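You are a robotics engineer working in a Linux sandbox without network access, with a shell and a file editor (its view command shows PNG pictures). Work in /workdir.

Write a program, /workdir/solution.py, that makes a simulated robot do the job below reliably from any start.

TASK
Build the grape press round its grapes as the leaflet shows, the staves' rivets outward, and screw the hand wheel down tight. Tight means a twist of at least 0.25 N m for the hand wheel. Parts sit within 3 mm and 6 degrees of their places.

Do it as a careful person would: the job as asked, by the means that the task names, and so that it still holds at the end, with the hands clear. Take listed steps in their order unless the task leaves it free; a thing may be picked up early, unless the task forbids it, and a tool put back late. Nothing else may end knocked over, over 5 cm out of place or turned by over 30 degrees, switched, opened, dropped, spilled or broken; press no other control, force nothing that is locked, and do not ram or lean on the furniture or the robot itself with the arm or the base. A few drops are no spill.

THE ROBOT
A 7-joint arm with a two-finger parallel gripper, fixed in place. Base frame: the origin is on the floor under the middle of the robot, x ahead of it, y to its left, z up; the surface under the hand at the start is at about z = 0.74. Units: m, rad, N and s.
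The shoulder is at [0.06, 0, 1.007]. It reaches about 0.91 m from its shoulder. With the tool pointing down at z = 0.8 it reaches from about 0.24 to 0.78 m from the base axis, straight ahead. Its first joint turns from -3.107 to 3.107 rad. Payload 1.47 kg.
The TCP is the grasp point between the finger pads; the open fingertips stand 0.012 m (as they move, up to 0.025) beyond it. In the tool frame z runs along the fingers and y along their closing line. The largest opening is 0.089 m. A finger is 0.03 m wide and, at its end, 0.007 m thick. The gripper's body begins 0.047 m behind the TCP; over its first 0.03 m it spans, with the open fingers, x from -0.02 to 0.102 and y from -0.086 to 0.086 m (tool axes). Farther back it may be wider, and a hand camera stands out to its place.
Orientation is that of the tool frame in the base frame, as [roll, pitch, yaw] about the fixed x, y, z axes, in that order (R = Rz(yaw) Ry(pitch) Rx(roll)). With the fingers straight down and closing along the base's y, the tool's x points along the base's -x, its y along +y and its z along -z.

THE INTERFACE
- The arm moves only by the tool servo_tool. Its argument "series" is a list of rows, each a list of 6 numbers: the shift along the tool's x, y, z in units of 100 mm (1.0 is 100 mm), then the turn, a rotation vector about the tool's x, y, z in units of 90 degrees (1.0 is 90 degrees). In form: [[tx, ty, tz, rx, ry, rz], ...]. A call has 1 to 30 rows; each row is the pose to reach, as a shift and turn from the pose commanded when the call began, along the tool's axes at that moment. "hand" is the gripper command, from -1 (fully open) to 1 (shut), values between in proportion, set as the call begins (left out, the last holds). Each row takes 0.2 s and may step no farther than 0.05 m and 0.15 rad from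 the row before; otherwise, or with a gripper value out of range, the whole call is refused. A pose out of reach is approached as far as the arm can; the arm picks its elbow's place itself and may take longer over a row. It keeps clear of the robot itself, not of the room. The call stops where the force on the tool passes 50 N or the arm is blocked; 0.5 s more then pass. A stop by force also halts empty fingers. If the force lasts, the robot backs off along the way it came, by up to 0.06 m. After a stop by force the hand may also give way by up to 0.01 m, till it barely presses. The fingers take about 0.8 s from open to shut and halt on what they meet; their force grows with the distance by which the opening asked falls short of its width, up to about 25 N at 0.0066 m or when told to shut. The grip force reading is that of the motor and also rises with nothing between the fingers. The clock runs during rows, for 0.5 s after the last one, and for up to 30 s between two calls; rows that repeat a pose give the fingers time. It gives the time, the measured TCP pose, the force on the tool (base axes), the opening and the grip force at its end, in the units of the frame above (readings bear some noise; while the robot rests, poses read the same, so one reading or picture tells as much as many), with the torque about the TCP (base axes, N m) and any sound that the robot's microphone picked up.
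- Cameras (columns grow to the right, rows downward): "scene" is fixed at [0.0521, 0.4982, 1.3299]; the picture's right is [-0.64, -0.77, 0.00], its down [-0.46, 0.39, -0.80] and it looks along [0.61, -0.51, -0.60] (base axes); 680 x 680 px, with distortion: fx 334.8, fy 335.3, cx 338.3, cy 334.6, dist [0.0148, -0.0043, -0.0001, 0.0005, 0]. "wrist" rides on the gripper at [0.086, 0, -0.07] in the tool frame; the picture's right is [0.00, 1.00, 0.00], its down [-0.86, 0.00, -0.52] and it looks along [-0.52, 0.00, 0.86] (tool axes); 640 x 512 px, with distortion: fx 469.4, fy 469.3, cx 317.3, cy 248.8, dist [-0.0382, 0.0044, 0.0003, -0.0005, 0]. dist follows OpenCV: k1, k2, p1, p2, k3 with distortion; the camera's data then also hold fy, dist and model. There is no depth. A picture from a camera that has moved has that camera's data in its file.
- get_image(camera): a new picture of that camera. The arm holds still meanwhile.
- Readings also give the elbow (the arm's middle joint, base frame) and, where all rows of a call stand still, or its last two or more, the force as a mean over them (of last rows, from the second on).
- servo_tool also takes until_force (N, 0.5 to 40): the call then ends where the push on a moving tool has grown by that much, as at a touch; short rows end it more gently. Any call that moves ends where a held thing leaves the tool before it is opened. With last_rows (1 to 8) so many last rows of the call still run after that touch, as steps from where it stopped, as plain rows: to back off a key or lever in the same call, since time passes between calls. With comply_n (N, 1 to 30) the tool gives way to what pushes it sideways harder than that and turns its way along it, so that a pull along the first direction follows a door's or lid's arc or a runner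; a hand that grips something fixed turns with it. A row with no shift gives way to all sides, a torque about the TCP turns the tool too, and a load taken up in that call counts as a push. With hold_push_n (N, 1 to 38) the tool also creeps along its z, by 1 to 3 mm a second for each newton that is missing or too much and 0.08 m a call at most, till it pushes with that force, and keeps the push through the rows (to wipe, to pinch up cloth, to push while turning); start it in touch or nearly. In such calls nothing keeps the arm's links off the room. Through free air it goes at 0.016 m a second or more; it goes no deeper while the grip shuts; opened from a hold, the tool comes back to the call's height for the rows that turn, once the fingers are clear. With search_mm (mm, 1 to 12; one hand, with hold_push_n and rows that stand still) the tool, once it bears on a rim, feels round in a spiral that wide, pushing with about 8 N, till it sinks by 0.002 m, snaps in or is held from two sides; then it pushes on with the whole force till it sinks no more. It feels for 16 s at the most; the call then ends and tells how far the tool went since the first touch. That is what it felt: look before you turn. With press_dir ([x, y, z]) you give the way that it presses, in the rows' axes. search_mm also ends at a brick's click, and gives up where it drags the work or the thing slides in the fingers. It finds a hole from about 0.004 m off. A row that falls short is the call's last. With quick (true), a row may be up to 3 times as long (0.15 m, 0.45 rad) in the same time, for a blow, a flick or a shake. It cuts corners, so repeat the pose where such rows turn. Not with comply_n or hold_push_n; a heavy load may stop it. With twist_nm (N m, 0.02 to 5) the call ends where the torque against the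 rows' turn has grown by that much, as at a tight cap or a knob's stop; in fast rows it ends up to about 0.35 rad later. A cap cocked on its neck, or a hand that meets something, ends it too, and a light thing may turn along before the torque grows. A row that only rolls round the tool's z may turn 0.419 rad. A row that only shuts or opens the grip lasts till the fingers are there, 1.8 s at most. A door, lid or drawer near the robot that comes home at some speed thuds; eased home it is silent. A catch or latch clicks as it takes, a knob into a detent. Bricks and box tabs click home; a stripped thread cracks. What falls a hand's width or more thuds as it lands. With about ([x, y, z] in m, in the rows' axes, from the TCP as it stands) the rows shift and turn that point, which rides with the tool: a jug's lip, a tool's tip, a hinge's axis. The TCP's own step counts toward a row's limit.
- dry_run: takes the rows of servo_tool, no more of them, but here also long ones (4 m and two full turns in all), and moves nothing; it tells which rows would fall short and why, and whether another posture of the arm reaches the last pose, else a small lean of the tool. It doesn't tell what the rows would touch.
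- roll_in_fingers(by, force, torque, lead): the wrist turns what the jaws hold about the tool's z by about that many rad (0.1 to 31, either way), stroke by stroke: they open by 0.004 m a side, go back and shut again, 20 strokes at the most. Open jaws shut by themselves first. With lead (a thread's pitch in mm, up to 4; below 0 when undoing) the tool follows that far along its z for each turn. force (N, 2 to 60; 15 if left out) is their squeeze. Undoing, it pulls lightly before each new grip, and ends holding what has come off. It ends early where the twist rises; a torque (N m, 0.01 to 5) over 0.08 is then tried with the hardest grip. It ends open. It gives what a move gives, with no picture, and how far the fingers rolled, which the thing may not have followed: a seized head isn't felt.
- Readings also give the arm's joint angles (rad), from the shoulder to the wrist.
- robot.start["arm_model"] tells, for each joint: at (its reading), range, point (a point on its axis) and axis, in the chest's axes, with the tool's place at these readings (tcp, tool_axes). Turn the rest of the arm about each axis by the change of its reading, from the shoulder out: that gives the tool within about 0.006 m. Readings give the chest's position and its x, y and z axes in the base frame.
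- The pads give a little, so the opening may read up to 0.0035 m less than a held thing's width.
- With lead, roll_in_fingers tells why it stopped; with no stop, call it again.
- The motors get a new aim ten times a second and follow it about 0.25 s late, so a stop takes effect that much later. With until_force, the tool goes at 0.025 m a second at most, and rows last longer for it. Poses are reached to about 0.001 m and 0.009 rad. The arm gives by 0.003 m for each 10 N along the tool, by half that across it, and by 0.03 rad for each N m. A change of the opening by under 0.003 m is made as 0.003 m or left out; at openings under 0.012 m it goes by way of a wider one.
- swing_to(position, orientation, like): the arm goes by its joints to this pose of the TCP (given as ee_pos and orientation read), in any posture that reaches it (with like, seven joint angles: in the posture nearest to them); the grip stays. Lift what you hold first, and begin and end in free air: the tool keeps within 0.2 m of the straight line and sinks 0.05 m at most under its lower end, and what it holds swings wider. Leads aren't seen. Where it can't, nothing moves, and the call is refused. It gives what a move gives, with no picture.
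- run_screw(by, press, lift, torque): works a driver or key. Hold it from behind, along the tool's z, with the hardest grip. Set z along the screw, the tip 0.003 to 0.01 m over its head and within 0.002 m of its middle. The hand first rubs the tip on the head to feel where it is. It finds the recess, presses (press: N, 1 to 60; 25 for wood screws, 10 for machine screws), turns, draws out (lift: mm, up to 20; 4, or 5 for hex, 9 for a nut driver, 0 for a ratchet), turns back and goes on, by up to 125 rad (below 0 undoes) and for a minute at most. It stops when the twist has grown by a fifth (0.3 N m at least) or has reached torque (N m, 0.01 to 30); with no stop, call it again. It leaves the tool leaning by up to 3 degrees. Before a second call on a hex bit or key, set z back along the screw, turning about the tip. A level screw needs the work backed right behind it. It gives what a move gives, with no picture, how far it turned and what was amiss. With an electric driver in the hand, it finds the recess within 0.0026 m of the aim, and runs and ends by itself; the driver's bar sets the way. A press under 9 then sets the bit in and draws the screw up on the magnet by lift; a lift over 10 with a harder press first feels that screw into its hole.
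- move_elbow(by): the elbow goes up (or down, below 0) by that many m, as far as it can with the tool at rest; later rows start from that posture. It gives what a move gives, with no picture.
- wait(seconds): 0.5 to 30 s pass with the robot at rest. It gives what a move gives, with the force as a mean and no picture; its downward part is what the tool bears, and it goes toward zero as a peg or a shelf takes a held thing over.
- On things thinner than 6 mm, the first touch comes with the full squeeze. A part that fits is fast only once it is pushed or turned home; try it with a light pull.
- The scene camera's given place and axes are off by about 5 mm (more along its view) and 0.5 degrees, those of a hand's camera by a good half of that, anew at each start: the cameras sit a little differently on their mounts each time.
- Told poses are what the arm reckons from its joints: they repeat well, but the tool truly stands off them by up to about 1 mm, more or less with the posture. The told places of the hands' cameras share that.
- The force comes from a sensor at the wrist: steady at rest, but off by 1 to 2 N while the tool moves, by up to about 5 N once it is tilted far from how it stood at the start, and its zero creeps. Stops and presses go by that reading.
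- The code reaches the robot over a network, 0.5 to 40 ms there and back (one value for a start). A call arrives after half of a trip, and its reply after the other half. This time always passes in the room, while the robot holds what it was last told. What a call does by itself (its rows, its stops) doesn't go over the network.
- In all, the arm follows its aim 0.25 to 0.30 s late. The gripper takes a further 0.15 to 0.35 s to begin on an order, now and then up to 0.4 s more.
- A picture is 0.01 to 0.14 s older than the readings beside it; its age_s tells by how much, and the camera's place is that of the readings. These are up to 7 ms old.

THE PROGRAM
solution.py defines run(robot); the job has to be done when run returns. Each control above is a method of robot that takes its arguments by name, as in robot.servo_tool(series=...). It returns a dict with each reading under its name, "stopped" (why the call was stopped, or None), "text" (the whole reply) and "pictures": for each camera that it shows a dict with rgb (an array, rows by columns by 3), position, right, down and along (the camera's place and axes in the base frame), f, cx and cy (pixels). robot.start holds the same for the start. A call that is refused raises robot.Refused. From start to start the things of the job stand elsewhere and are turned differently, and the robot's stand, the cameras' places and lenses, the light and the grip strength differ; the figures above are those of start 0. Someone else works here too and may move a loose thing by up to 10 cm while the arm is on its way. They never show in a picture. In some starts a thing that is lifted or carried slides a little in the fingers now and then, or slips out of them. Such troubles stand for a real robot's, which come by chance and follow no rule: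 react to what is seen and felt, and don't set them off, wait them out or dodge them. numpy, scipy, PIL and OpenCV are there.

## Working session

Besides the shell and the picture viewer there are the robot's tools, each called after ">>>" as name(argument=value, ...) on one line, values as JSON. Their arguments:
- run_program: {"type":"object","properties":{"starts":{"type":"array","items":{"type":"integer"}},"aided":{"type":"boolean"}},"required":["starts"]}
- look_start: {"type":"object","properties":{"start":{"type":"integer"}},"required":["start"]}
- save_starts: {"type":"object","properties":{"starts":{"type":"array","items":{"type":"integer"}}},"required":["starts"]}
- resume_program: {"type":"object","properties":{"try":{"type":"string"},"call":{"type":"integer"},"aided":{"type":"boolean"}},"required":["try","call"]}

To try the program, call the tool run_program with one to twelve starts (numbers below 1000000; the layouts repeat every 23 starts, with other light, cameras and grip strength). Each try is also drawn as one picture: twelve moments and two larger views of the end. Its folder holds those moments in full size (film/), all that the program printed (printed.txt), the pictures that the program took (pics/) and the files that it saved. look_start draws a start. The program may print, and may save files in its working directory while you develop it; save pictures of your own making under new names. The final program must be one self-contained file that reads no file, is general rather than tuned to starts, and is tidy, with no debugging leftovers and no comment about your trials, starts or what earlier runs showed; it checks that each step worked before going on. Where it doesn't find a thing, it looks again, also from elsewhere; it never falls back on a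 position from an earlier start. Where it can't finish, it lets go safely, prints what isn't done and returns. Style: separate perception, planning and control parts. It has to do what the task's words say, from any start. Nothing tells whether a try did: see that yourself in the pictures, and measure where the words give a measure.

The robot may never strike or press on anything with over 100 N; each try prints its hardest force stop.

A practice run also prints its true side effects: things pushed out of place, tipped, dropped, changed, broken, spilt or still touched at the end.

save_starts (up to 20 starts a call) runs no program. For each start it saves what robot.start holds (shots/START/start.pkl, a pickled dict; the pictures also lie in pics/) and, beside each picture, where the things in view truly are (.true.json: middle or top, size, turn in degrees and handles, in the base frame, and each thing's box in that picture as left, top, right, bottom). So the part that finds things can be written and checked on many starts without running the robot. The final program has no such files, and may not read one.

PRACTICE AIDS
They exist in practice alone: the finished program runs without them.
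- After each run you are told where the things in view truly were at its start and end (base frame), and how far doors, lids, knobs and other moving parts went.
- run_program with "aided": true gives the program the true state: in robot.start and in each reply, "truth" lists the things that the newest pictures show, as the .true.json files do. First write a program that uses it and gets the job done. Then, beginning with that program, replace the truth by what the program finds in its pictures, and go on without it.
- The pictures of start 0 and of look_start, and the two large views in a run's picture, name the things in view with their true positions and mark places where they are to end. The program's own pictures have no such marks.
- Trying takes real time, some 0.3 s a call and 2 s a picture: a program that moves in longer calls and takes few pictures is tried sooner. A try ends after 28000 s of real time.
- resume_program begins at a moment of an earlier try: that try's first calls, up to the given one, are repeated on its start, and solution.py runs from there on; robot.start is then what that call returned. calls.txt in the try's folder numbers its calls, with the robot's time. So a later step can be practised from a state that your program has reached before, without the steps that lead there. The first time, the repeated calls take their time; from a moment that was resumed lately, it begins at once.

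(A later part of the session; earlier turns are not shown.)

View /workdir/v/a.png

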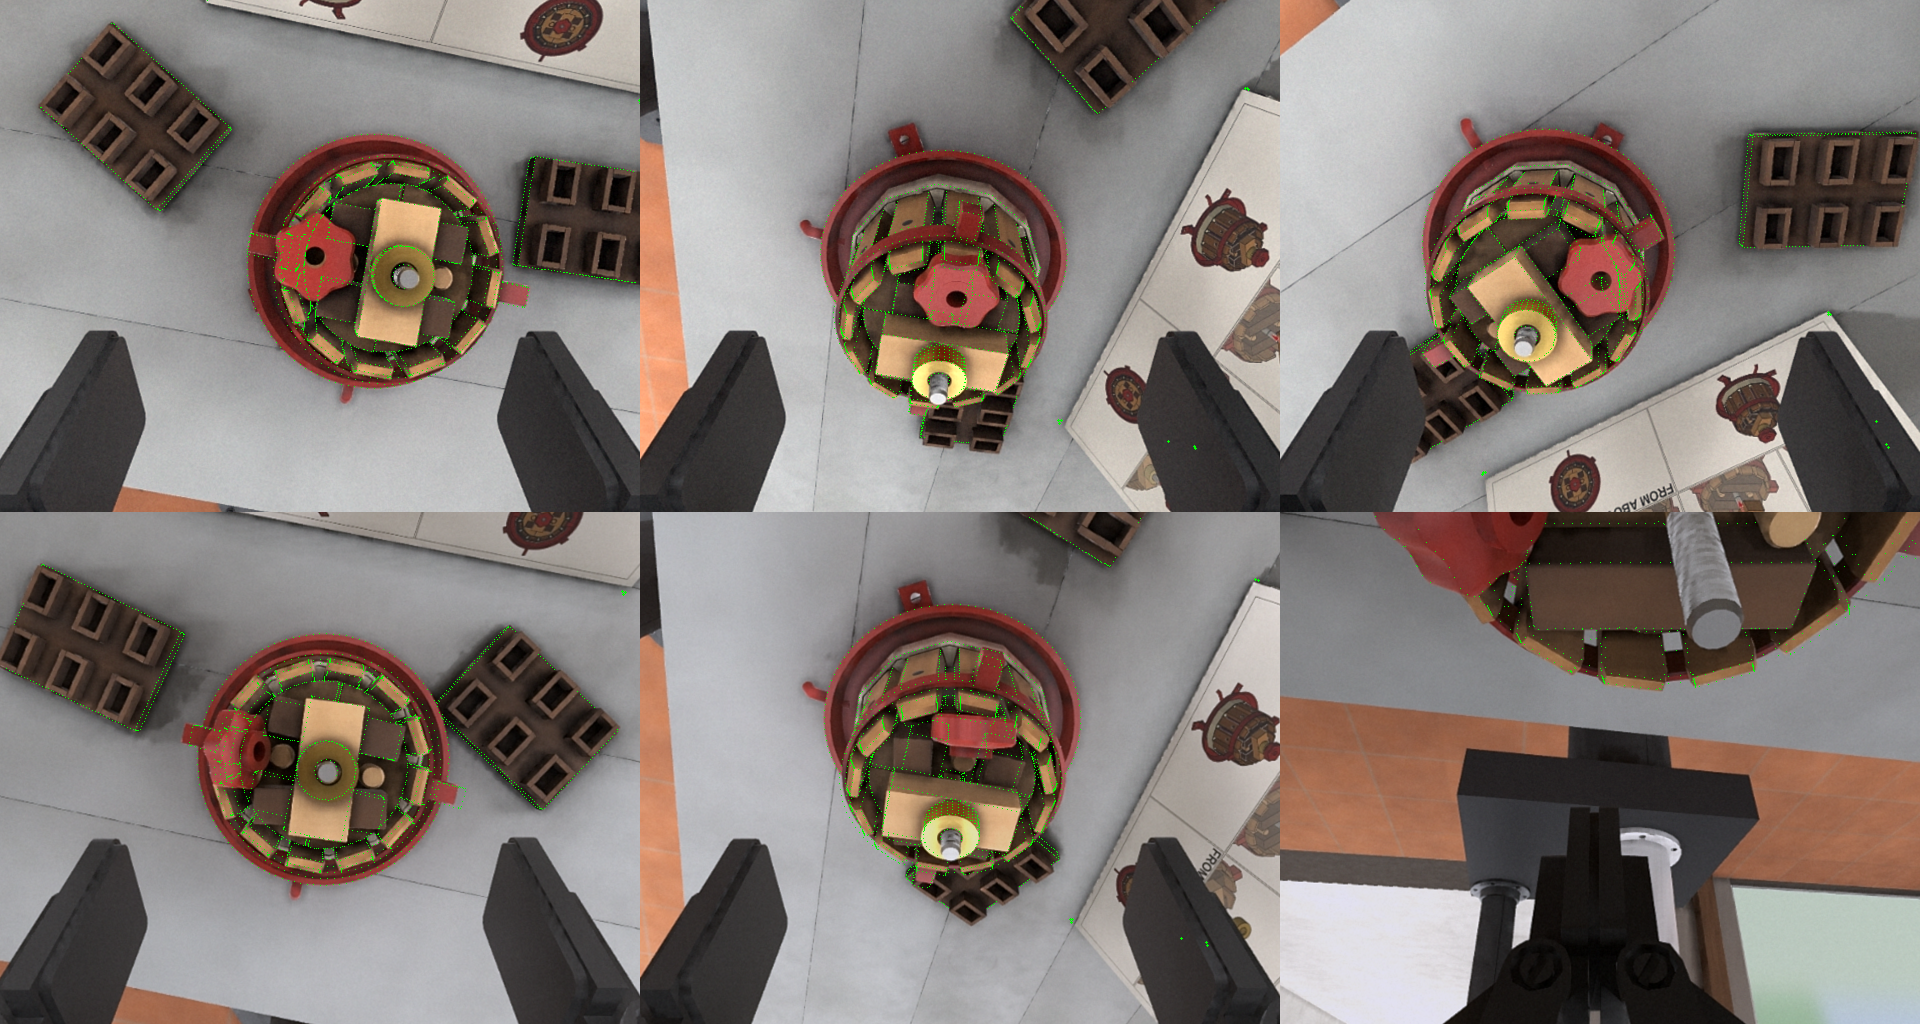

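```bash
cd /workdir && ls && wc -l src/* && cat build.sh
```

```text
__pycache__
acc.py
blk.py
build.sh
collect.py
data.py
dbg.py
ed.py
ev.sh
exp2head.py
exp3head.py
explib.py
fallen.py
final.py
ih2.py
inhand.py
lg.sh
lifts.py
m0.npy
meas.py
mont.py
mont2.py
off.py
pics
q.py
runs
shots
show.py
solution.py
src
start0
start0model.py
t10.py
t11.py
t12.py
t13.py
t14.py
t15.py
t16.py
t17.py
t18.py
t19.py
t2.py
t20.py
t21.py
t3.py
t4.py
t5.py
t5s.py
t6.py
t7.py
t7s.py
t8.py
t9.py
t_plan.py
t_survey.py
top.py
v
v1.py
v2.py
v3.py
vt.py
x_c.py
x_drop.py
x_s.py
x_wheel.py
   230 src/a_geometry.py
   322 src/b_parts.py
   563 src/c_perception.py
   119 src/d_kinematics.py
   519 src/e_planning.py
   122 src/f_control.py
   259 src/g_scout.py
   301 src/h_job.py
  2435 total
#!/bin/bash
cd /workdir; cat src/[a-h]_*.py > final.py
if [ "$1" = final ]; then cp final.py solution.py; else cat final.py dbg.py $1 > solution.py; fi
python3 -m py_compile solution.py && wc -l final.py
```

```bash
cd /workdir && cat src/a_* src/b_*
```

```text
"""Builds the grape press: staves, hoop, half plates, blocks, washer and hand wheel."""
from contextlib import contextmanager
from dataclasses import dataclass, replace
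from functools import cached_property, lru_cache
from itertools import chain, islice, product

import cv2
import numpy as np
from scipy import ndimage
from scipy.spatial import ConvexHull
from scipy.spatial.transform import Rotation

MM = 0.001
X, Y, UP = np.eye(3)


# ======================================================================================
# Geometry
# ======================================================================================

def turn(vector):
    return Rotation.from_rotvec(vector).as_matrix()


def turn_vector(matrix):
    return Rotation.from_matrix(matrix).as_rotvec()


def wrap(angle, period=2 * np.pi):
    return (angle + period / 2) % period - period / 2


def heading(angle):
    return np.array([np.cos(angle), np.sin(angle), 0.0])


def unit(vectors):
    return vectors / np.maximum(np.linalg.norm(vectors, axis=-1, keepdims=True), 1e-12)


class Pose:
    """A rigid transform: axes R (as columns) and origin p."""

    def __init__(self, p=(0, 0, 0), R=None):
        self.p = np.array(p, float)
        self.R = np.eye(3) if R is None else np.array(R, float)

    @staticmethod
    def flat(x, y, z, yaw=0.0):
        return Pose((x, y, z), turn(UP * yaw))

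    @staticmethod
    def twist(six):
        return Pose(six[:3], turn(six[3:]))

    def __mul__(self, other):
        return Pose(self.R @ other.p + self.p, self.R @ other.R)

    def __call__(self, points):
        return np.asarray(points, float) @ self.R.T + self.p

    def inverse(self):
        return Pose(-self.R.T @ self.p, self.R.T)

    def shifted(self, shift):
        return Pose(self.p + shift, self.R)

    def raised(self, height):
        return self.shifted(UP * height)

    @property
    def yaw(self):
        return float(np.arctan2(self.R[1, 0], self.R[0, 0]))

    @property
    def tilt(self):
        return float(np.arccos(min(1.0, abs(self.R[2, 2]))))


def nudged(pose, pivot, six):
    """The pose, shifted and turned about a pivot along the axes of the outer frame."""
    return Pose(pivot) * Pose.twist(six) * Pose(-pivot) * pose


def between(start, goal, share):
    return Pose(start.p + (goal.p - start.p) * share,
                turn(turn_vector(goal.R @ start.R.T) * share) @ start.R)


def near(pose, other, distance, angle):
    return (np.linalg.norm(pose.p - other.p) < distance
            and np.linalg.norm(turn_vector(pose.R @ other.R.T)) < angle)


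def circle(radius, count=36, centre=(0, 0), phase=0.0):
    angles = phase + np.arange(count) * 2 * np.pi / count
    return np.column_stack([np.cos(angles), np.sin(angles)]) * radius + centre


def rectangle(x0, x1, y0, y1):
    return np.array([[x0, y0], [x1, y0], [x1, y1], [x0, y1]], float)


def turned(outline, angle):
    return outline @ turn(UP * angle)[:2, :2].T


def level(outline, z):
    return np.column_stack([outline, np.full(len(outline), z)])


class Solid:
    """A convex body, given by its corners."""

    def __init__(self, corners, colour=None):
        hull = ConvexHull(corners)
        _, first = np.unique(hull.equations.round(5), axis=0, return_index=True)
        self.corners = np.asarray(corners, float)[hull.vertices]
        self.planes = hull.equations[first]
        self.colour = colour

    def distance(self, points):
        """Distance to the farthest face plane; negative inside."""
        return (self.planes[:, :3] @ np.atleast_2d(points).T + self.planes[:, 3:]).max(axis=0)

    def hides(self, points, eye, margin):
        """Whether the sight lines from eye to points cross the body, grown by margin."""
        at_eye = self.planes[:, :3] @ eye + self.planes[:, 3] - margin
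        slope = (points - eye) @ self.planes[:, :3].T
        crossing = -at_eye / np.where(np.abs(slope) < 1e-12, 1e-12, slope)
        enter = np.where(slope < 0, crossing, 0.0).max(axis=1)
        leave = np.where(slope >= 0, crossing, 1.0).min(axis=1)
        return enter < np.minimum(leave, 1.0)


class Shape:
    """A thing in its own frame: coloured convex bodies, and points along its edges.

    Its measures are given in millimetres and kept in metres. What is added takes the colour
    that is set at the time, and covers what was added before when seen from above."""

    def __init__(self, colour=None):
        self.colour = colour
        self.solids = []
        self.edges = np.zeros((0, 4, 3))      # point, direction, normals of the two faces
        self.edge_colours = np.zeros(0, object)

    def add_edge(self, a, b, normal_a, normal_b, spacing=3):
        a, b = np.array(a) * MM, np.array(b) * MM
        count = max(1, int(np.linalg.norm(b - a) / (spacing * MM)))
        rows = [[a + (b - a) * (k + 0.5) / count, unit(b - a), normal_a, normal_b]
                for k in range(count)]
        self.edges = np.concatenate([self.edges, np.array(rows, float)])
        self.edge_colours = np.append(self.edge_colours, [self.colour] * count)

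    def add_rim(self, outline, z, facing=1, spacing=3):
        """The edge of a level face; the outline runs anticlockwise round the material."""
        for a, b in zip(outline, np.roll(outline, -1, axis=0)):
            self.add_edge([*a, z], [*b, z], UP * facing, unit(np.cross([*(b - a), 0], UP)), spacing)

    def add_walls(self, outline, z0, z1):
        """The two rims of an upright wall and the edges between them."""
        self.add_rim(outline, z1)
        self.add_rim(outline, z0, facing=-1)
        steps = np.roll(outline, -1, axis=0) - outline
        normals = unit(np.column_stack([steps[:, 1], -steps[:, 0], np.zeros(len(steps))]))
        for k, corner in enumerate(outline):
            if np.cross(normals[k - 1], normals[k])[2] > 0:
                self.add_edge([*corner, z0], [*corner, z1], normals[k - 1], normals[k])

    def add_hull(self, *corners):
        self.solids.append(Solid(np.vstack(corners) * MM, self.colour))

    def add_body(self, outline, z0, z1):
        self.add_hull(level(outline, z0), level(outline, z1))

    def add_prism(self, outline, z0, z1):
        self.add_body(outline, z0, z1)
        self.add_walls(outline, z0, z1)

    def add_shape(self, other, pose):
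        edges = other.edges @ pose.R.T
        edges[:, 0] += pose.p
        self.edges = np.concatenate([self.edges, edges])
        self.edge_colours = np.append(self.edge_colours, other.edge_colours)
        self.solids += [Solid(pose(solid.corners), solid.colour) for solid in other.solids]

    @cached_property
    def corners(self):
        return np.vstack([solid.corners for solid in self.solids])

    @cached_property
    def middle(self):
        return (self.corners.min(axis=0) + self.corners.max(axis=0)) / 2

    @cached_property
    def half_size(self):
        return np.ptp(self.corners, axis=0) / 2

    @cached_property
    def radius(self):
        return float(np.linalg.norm(self.corners - self.middle, axis=1).max())

    def solids_in(self, colours):
        return [solid for solid in self.solids if not (colours and solid.colour) or solid.colour in colours]

    @lru_cache(maxsize=None)
    def surface(self, spacing, colours=None):
        """Points all over the faces of the bodies, or of those that may have these colours."""
        points, solids = [np.zeros((0, 3))], self.solids_in(colours)
        for solid in solids:
            for a, b, c in solid.corners[ConvexHull(solid.corners).simplices]:
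                count = int(np.linalg.norm([b - a, c - b, a - c], axis=1).max() / spacing) + 1
                u, v = np.array(np.triu_indices(count + 1))[..., None] / count
                points.append(a + u * (b - a) + (1 - v) * (c - a))
        points = np.vstack(points)
        _, first = np.unique(np.round(points / spacing), axis=0, return_index=True)
        return np.vstack([solid.corners for solid in solids] + [points[first]])

    @cached_property
    def core(self):
        """Points spread through the inside."""
        points = self.middle + self.half_size * np.random.default_rng(0).uniform(-1, 1, (20000, 3))
        return points[self.distance(points) < -1.2 * MM][:240]

    def hides(self, points, eye, margin):
        return np.any([solid.hides(points, eye, margin) for solid in self.solids], axis=0)

    def distance(self, points):
        return np.min([solid.distance(points) for solid in self.solids], axis=0)


# ======================================================================================
# The parts, their places in the leaflet, and the gripper
# ======================================================================================

TABLE = 0.74
FULL_OPENING = 88.7 * MM
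TRAY_RADIUS = 108 * MM
SOCKETS = [Pose((*heading(k * np.pi / 6)[:2] * 69 * MM, 36 * MM), turn(UP * k * np.pi / 6))
           for k in range(12)]
RACK_SLOTS = tuple(Pose((x * MM, y * MM, 12 * MM)) for y in (-29, 29) for x in (-50, 0, 50))


def press_shape():
    """The base with its grapes; the spout points along -x."""
    shape = Shape("red")
    for angle in (0, 2 * np.pi / 3, -2 * np.pi / 3):
        shape.add_body(turned(rectangle(85, 118, -12, 12), angle), 0, 5)
    shape.add_body(rectangle(-135, -100, -5, 5), 20, 35)
    shape.add_hull(level(circle(95), 20), level(circle(108), 40), level(circle(108), 50.6))
    shape.add_rim(circle(108.1, 120), 50.6)
    shape.colour = "ivory"
    ring = circle(81 / np.cos(np.pi / 12), 12, phase=np.pi / 12)
    shape.add_body(ring, 40, 58.8)
    shape.add_rim(ring, 58.8)
    shape.colour = "purple"
    shape.add_body(circle(55, 18), 58.8, 105.5)
    shape.colour = "steel"
    shape.add_body(circle(6, 12), 105.5, 198)
    return shape


def stave_shape():
    """The rivet is on the +x side, under the shoulder."""
    shape = Shape("oak")
    body, neck = rectangle(-7, 7, -13, 13), rectangle(-7, 2.5, -11.5, 11.5)
    top = rectangle(-7, -1.5, -11, 11)
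    shape.add_body(body, 0, 80)
    shape.add_hull(level(neck, 78), level(neck, 101), level(top, 110))
    shape.add_rim(body, 0, facing=-1, spacing=1.5)
    shape.add_rim(top, 110, spacing=3)
    for side in (-1, 1):
        flank = np.array([0, side, 0])
        for x, y, z0, z1 in ((-7, 13, 0, 80), (7, 13, 0, 80), (-7, 11.5, 81, 110), (2.5, 11.5, 81, 101)):
            shape.add_edge((x, y * side, z0), (x, y * side, z1), X * np.sign(x), flank, spacing=5)
        shape.add_edge((2.5, 11.5 * side, 101), (-1.5, 11 * side, 110), (0.91, -2 * side, 0.41), flank, spacing=0.4)
    return shape


def rack_shape(slots=()):
    """A rack with staves in the given slots."""
    shape = Shape("dark wood")
    shape.add_prism(rectangle(-71, 71, -51, 51), 0, 12)
    for slot in RACK_SLOTS:
        shape.add_body(rectangle(-12.5, 12.5, -18.5, 18.5) + slot.p[:2] / MM, 12, 27)
    for slot in slots:
        shape.add_shape(STAVE.shape, slot)
    return shape


def on_board(outline, depth):
    """Points of the leaflet's board, which leans back along +x."""
    across, up = outline.T
    return np.column_stack([up * 0.5 + depth * 0.866, -across, up * 0.866 - depth * 0.5])


def leaflet_shape():
    shape, board = Shape(), rectangle(-210, 210, 0, 300)
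    shape.add_body(rectangle(0, 190, -210, 210), 0, 4)
    shape.add_hull(on_board(board, 0), on_board(board, 4), on_board(board[2:], 4) * (1, 1, 0))
    return shape


def prints_shape():
    """The two lower rows of the leaflet's pictures."""
    shape = Shape("print")
    patches = [circle(28, 12, (x, 50)) for x in (-100, 100)]
    patches += [rectangle(x - 33, x + 33, 100, 127) for x in (-150, -50, 50, 150)]
    for patch in patches:
        shape.add_hull(on_board(patch, 0), on_board(patch, 1))
    return shape


def hoop_shape():
    """The lugs lie along x."""
    shape = Shape("red")
    outer, inner = circle(77.7, 24), circle(73.7, 24)
    for k in range(24):
        shape.add_body(np.vstack([outer[[k - 1, k]], inner[[k - 1, k]]]), 0, 16)
    for z, facing in ((16, 1), (0, -1)):
        shape.add_rim(circle(77.5, 96), z, facing)
        shape.add_rim(circle(73.5, 96)[::-1], z, facing)
    for angle in (0, np.pi):
        shape.add_prism(turned(rectangle(76, 96, -7, 7), angle), 0, 16)
    return shape


def plate_shape():
    """The straight edge lies along y, the knob on +x."""
    shape = Shape("pale wood")
    angles = np.linspace(-1.55, 1.55, 31)
    bow = np.column_stack([np.cos(angles), np.sin(angles)]) * 59.5
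    notch = np.array([[1.2, 8.4], [8.6, 8.4], [8.6, -8.4], [1.2, -8.4]])
    shape.add_body(np.vstack([bow[16:], notch[:2]])[2:], 0, 16)
    shape.add_body(np.vstack([bow[:15], notch[2:]])[np.r_[:13, 15, 16]], 0, 16)
    shape.add_body(np.vstack([bow[2:-2], notch[1:3]]), 0, 16)
    shape.add_walls(np.vstack([bow, notch]), 0, 16)
    shape.add_body(circle(8, 12, (32, 0)), 16, 37)
    return shape


def plain_shape(colour, outline, height, hole=0):
    shape = Shape(colour)
    shape.add_prism(outline, 0, height)
    if hole:
        shape.add_rim(circle(hole, 16)[::-1], height)
        shape.add_rim(circle(hole, 16)[::-1], 0, facing=-1)
    return shape


def wheel_shape():
    """Six lobes round a hub."""
    shape = Shape("red")
    radii = 25.45 + 2 * np.cos(np.arange(48) * np.pi / 4)[:, None]
    side, top = circle(1, 48) * radii, circle(1, 48) * (radii - 1.75)
    bars = [np.r_[k - 2:k + 3, k + 22:k + 27] for k in (0, 8, 16)]
    for corners in bars + [np.arange(4, 48, 8)]:
        shape.add_hull(level(side[corners], 8.3), level(side[corners], 20.5), level(top[corners], 23))
    shape.add_body(circle(14, 12), 0, 24)
    shape.add_rim(side, 8.3, facing=-1)
    shape.add_rim(side, 20.5)
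    shape.add_rim(top, 23)
    shape.add_rim(circle(6.3, 24)[::-1], 24)
    return shape


class Pinch:
    """Where the pads can take a part (millimetres): their lowest point and their closing line.

    The fingers come from the side of the part's axis `up`: to build the part in, to set it
    aside, to shove it home or to drag it over the table."""

    def __init__(self, point, closing, width, up=UP, cost=0.0, skews=(0,),
                 uses=("build", "aside", "shove")):
        self.pose = Pose(np.array(point) * MM, np.column_stack([np.cross(closing, up), closing, up]))
        self.width, self.cost, self.skews, self.uses = width * MM, cost, skews, uses


def round_pinches(point, width, count=12, **details):
    return [Pinch(point, heading(k * np.pi / count), width, **details) for k in range(count)]


class Kind:
    """A sort of thing. It is the same after each of `folds` turns about its z axis, and after
    each of `rolls` turns about its x axis. It may also be laid down with one of `ups` upward."""

    def __init__(self, name, shape, folds, pinches=(), rolls=1, ups=(), colours=None):
        self.name, self.shape, self.folds, self.pinches = name, shape, folds, pinches
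        self.rolls, self.ups, self.colours = rolls, ups, colours or [shape.colour]

    def rolled(self, pose, turning):
        """The pose after a turn about the thing's own middle and axes."""
        return pose * nudged(Pose(), self.shape.middle, np.r_[0, 0, 0, turning])

    def right_side_up(self, pose):
        return max((self.rolled(pose, X * k * 2 * np.pi / self.rolls) for k in range(self.rolls)),
                   key=lambda same: same.R[2, 2])

    def settled(self, pose):
        """The nearest pose in which it rests flat on the table."""
        up = max((*pose.R.T, *-pose.R.T), key=lambda axis: axis[2])
        pose = nudged(pose, pose(self.shape.middle), np.r_[0, 0, 0, np.cross(up, UP)])
        return pose.raised(TABLE - pose(self.shape.corners)[:, 2].min())

    def resting(self, up):
        """The pose in which it rests over the origin with that axis upward."""
        axes = turn(np.cross(up, UP) * np.pi / 2)
        height = ((self.shape.middle - self.shape.corners) @ up).max()
        return Pose(UP * height - axes @ self.shape.middle, axes)


SKEWS = (0, 0.35, -0.35, 0.7, -0.7)       # a block turns to the pads as they close

PRESS = Kind("press", press_shape(), 1, colours=["red", "purple"])
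LEAFLET = Kind("leaflet", leaflet_shape(), 1)
PRINTS = Kind("leaflet's pictures", prints_shape(), 1)
RACK = Kind("rack", rack_shape(), 2,
            [Pinch(slot.p / MM + UP * 4, X, 25, uses=["drag"]) for slot in RACK_SLOTS])
STAVE = Kind("stave", stave_shape(), 1,
             [Pinch((-2.25, 0, 85), X, 9.5), Pinch((-2.25, 0, 91), X, 9.5, cost=0.6)]
             + [Pinch((0, 0, z), closing, width, up, cost=1.0, uses=["aside"])
                for closing, width in ((X, 14), (Y, 26))
                for z, up in ((62, UP), (35, UP), (48, -UP), (22, -UP))]
             + [Pinch(UP * z - up * depth, closing, width, up, cost=abs(z - 62) / 40, uses=["aside"])
                for z in (62, 48, 76, 30, 14)
                for closing, width, depth, ups in ((Y, 26, 4.5, (X, -X)), (X, 14, 5, (Y, -Y)))
                for up in ups]
             + [Pinch(UP * 95 - up * depth, Y, 23, up, cost=1.5, uses=["aside"])
                for up, depth in ((X, 5.5), (-X, 4.5))]
             + [Pinch(UP * z - up * 5.5, Y, width, up, uses=["drag"])
                for z, width in ((8, 26), (-7, 26), (102, 23), (115, 22)) for up in (X, -X)]
             + [Pinch(UP * z - X * x - up * 5, X, width, up, uses=["drag"])
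                for z, x, width in ((8, 0, 14), (-7, 0, 14), (106, 2.25, 9.5)) for up in (Y, -Y)],
             ups=(X, -X, Y, -Y))
HOOP = Kind("hoop", hoop_shape(), 2,
            [Pinch(heading(angle) * 74.7 + UP * 2.5, heading(angle), 5.5)
             for angle in np.radians([*range(30, 151, 15), *range(210, 331, 15)])]
            + [Pinch((x, 0, 3), Y, 14, uses=["shove"]) for x in (-94, 94)], rolls=2)
PLATE = Kind("half plate", plate_shape(), 1,
             round_pinches((32, 0, 19), 16) + round_pinches((32, 0, 24), 16, cost=0.5)
             + [Pinch(heading(angle) * 42 + UP * 8, UP, 16, heading(angle), cost=1.0, uses=["aside"])
                for angle in (0, 0.6, -0.6, 1.1, -1.1)]
             + [Pinch((18, y, 8), UP, 16, -X, cost=1.0, uses=["aside"]) for y in (-30, 30)],
             ups=(X, -X))
BLOCK = Kind("dark block", plain_shape("dark wood", rectangle(-44, 44, -12, 12), 24), 2,
             [Pinch((0, 0, 4), Y, 24, skews=SKEWS)]
             + [Pinch((x, 0, 12.3), Y, 24, cost=0.5) for x in (-28.3, 28.3)], rolls=4)
BRIDGE = Kind("cross block", plain_shape("pale wood", rectangle(-42, 42, -18, 18), 22, 7.5), 2,
              [Pinch((0, 0, 4), Y, 36, skews=SKEWS)]
              + [Pinch((x, 0, 4), Y, 36, cost=1.0) for x in (-20, 20)], rolls=2)
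WASHER = Kind("washer", plain_shape("brass", circle(17.2, 32), 15, 6.8), 24,
              round_pinches((0, 0, 3), 34), rolls=2)
WHEEL = Kind("hand wheel", wheel_shape(), 6,
             round_pinches((0, 0, 3), 52, count=36)
             + round_pinches((0, 0, 21), 54, count=3, up=-UP, uses=["aside"]),
             ups=tuple(heading((k + 0.5) * np.pi / 3) for k in range(6)))


@lru_cache(maxsize=None)
def stocked_rack(slots):
    return Kind("rack", rack_shape(slots), 1, colours=["dark wood", "oak"])


@dataclass
class Step:
    """A step of the leaflet: parts of one kind and their places in the press's frame."""
    kind: Kind
    places: list
    entry: float = 0.0        # height over its place at which the part meets what guides it
    drop: float = 0.0         # how far it may sink by itself once it is let go
    lean: float = 1.0         # how far the tool may lean as it sets the part
    tipped: bool = False      # whether its far end is set down first
    lead_in: float = 0.0      # how far along its x it keeps aside as it enters
    slack: float = 2.2 * MM   # how far off its place it may be seen
    slide: float = 20 * MM    # how far it may have slid in the fingers
    spins: bool = False       # whether any turn about its axis will do


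def on_axis(z, yaw=0.0, x=0):
    return Pose.flat(x * MM, 0, z * MM, yaw)


STEPS = [
    Step(STAVE, SOCKETS, entry=23 * MM, drop=12 * MM, lean=0.4, slack=5 * MM),
    Step(HOOP, [on_axis(116, np.pi / 2)], entry=30 * MM, drop=33 * MM, lean=0.25, slack=3.2 * MM,
         slide=5 * MM),
    Step(PLATE, [on_axis(105.5, side * np.pi / 2) for side in (1, -1)], entry=41 * MM,
         lead_in=-2 * MM, slack=2.8 * MM),
    Step(BLOCK, [on_axis(121.5, np.pi / 2, x) for x in (25, -25)], drop=15 * MM, lean=0.25,
         tipped=True),
    Step(BRIDGE, [on_axis(145.5)], entry=52.5 * MM, lean=0.55, slack=3.2 * MM),
    Step(WASHER, [on_axis(167.5)], entry=30.5 * MM, lean=0.55, slack=3.2 * MM, spins=True),
    Step(WHEEL, [on_axis(182.5)], entry=15.5 * MM, lean=0.01, slack=3.2 * MM, spins=True),
]


class Thing:
    """One thing in the room. A stave in its rack knows the rack and its slot there."""

    def __init__(self, kind, pose, rack=None, slot=None):
        self.kind, self.pose, self.rack, self.slot = kind, pose, rack, slot
        self.place = None         # its place in the press, once it is there
        self.failed_holds = []
        self.made_way = False     # whether it has been moved out of another part's way

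    @property
    def shape(self):
        return self.kind.shape

    @property
    def middle(self):
        return self.pose(self.shape.middle)


def fingertip(opening):
    """How far the fingertips stand beyond the TCP; the fingers swing on links."""
    return np.sqrt((55 * MM) ** 2 - (opening / 2 - 9 * MM) ** 2) - 30 * MM


@lru_cache(maxsize=None)
def finger_shape(opening_mm):
    """Both fingers in the tool frame."""
    shape, half, tip = Shape(), opening_mm / 2, fingertip(opening_mm * MM) / MM
    for side in (-1, 1):
        def section(thickness, z):
            return level(rectangle(-15, 15, side * half, side * (half + thickness)), z)
        shape.add_hull(section(7, tip), section(7, tip - 20))
        shape.add_hull(section(7, tip - 12), section(14, tip - 22), section(20, tip - 38),
                       section(20, tip - 61))
    return shape


@lru_cache(maxsize=None)
def gripper_points(opening_mm):
    """Points all over the fingers, their links, the body and the camera, in the tool frame."""
    body, half, tip = Shape(), opening_mm / 2, fingertip(opening_mm * MM) / MM
    for side in (-1, 1):
        body.add_hull(level(rectangle(-15, 15, side * half, side * (half + 20)), tip - 38),
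                      level(rectangle(-15, 15, side * half, side * (half + 42)), tip - 61),
                      level(rectangle(-15, 15, side * 10, side * max(half + 30, 48)), -77))
    body.add_body(rectangle(-20, 20, -45, 45), -77, -47)
    body.add_body(rectangle(20, 102, -25, 25), -100, -47)
    body.add_body(rectangle(-42, 42, -55, 55), -150, -77)
    return np.vstack([finger_shape(opening_mm).surface(3 * MM), body.surface(8 * MM)])


@lru_cache(maxsize=500)
def bounds(shape, pose):
    """The lower and upper corners of an upright box round the shape."""
    corners = pose(shape.corners)
    return corners.min(axis=0), corners.max(axis=0)
```

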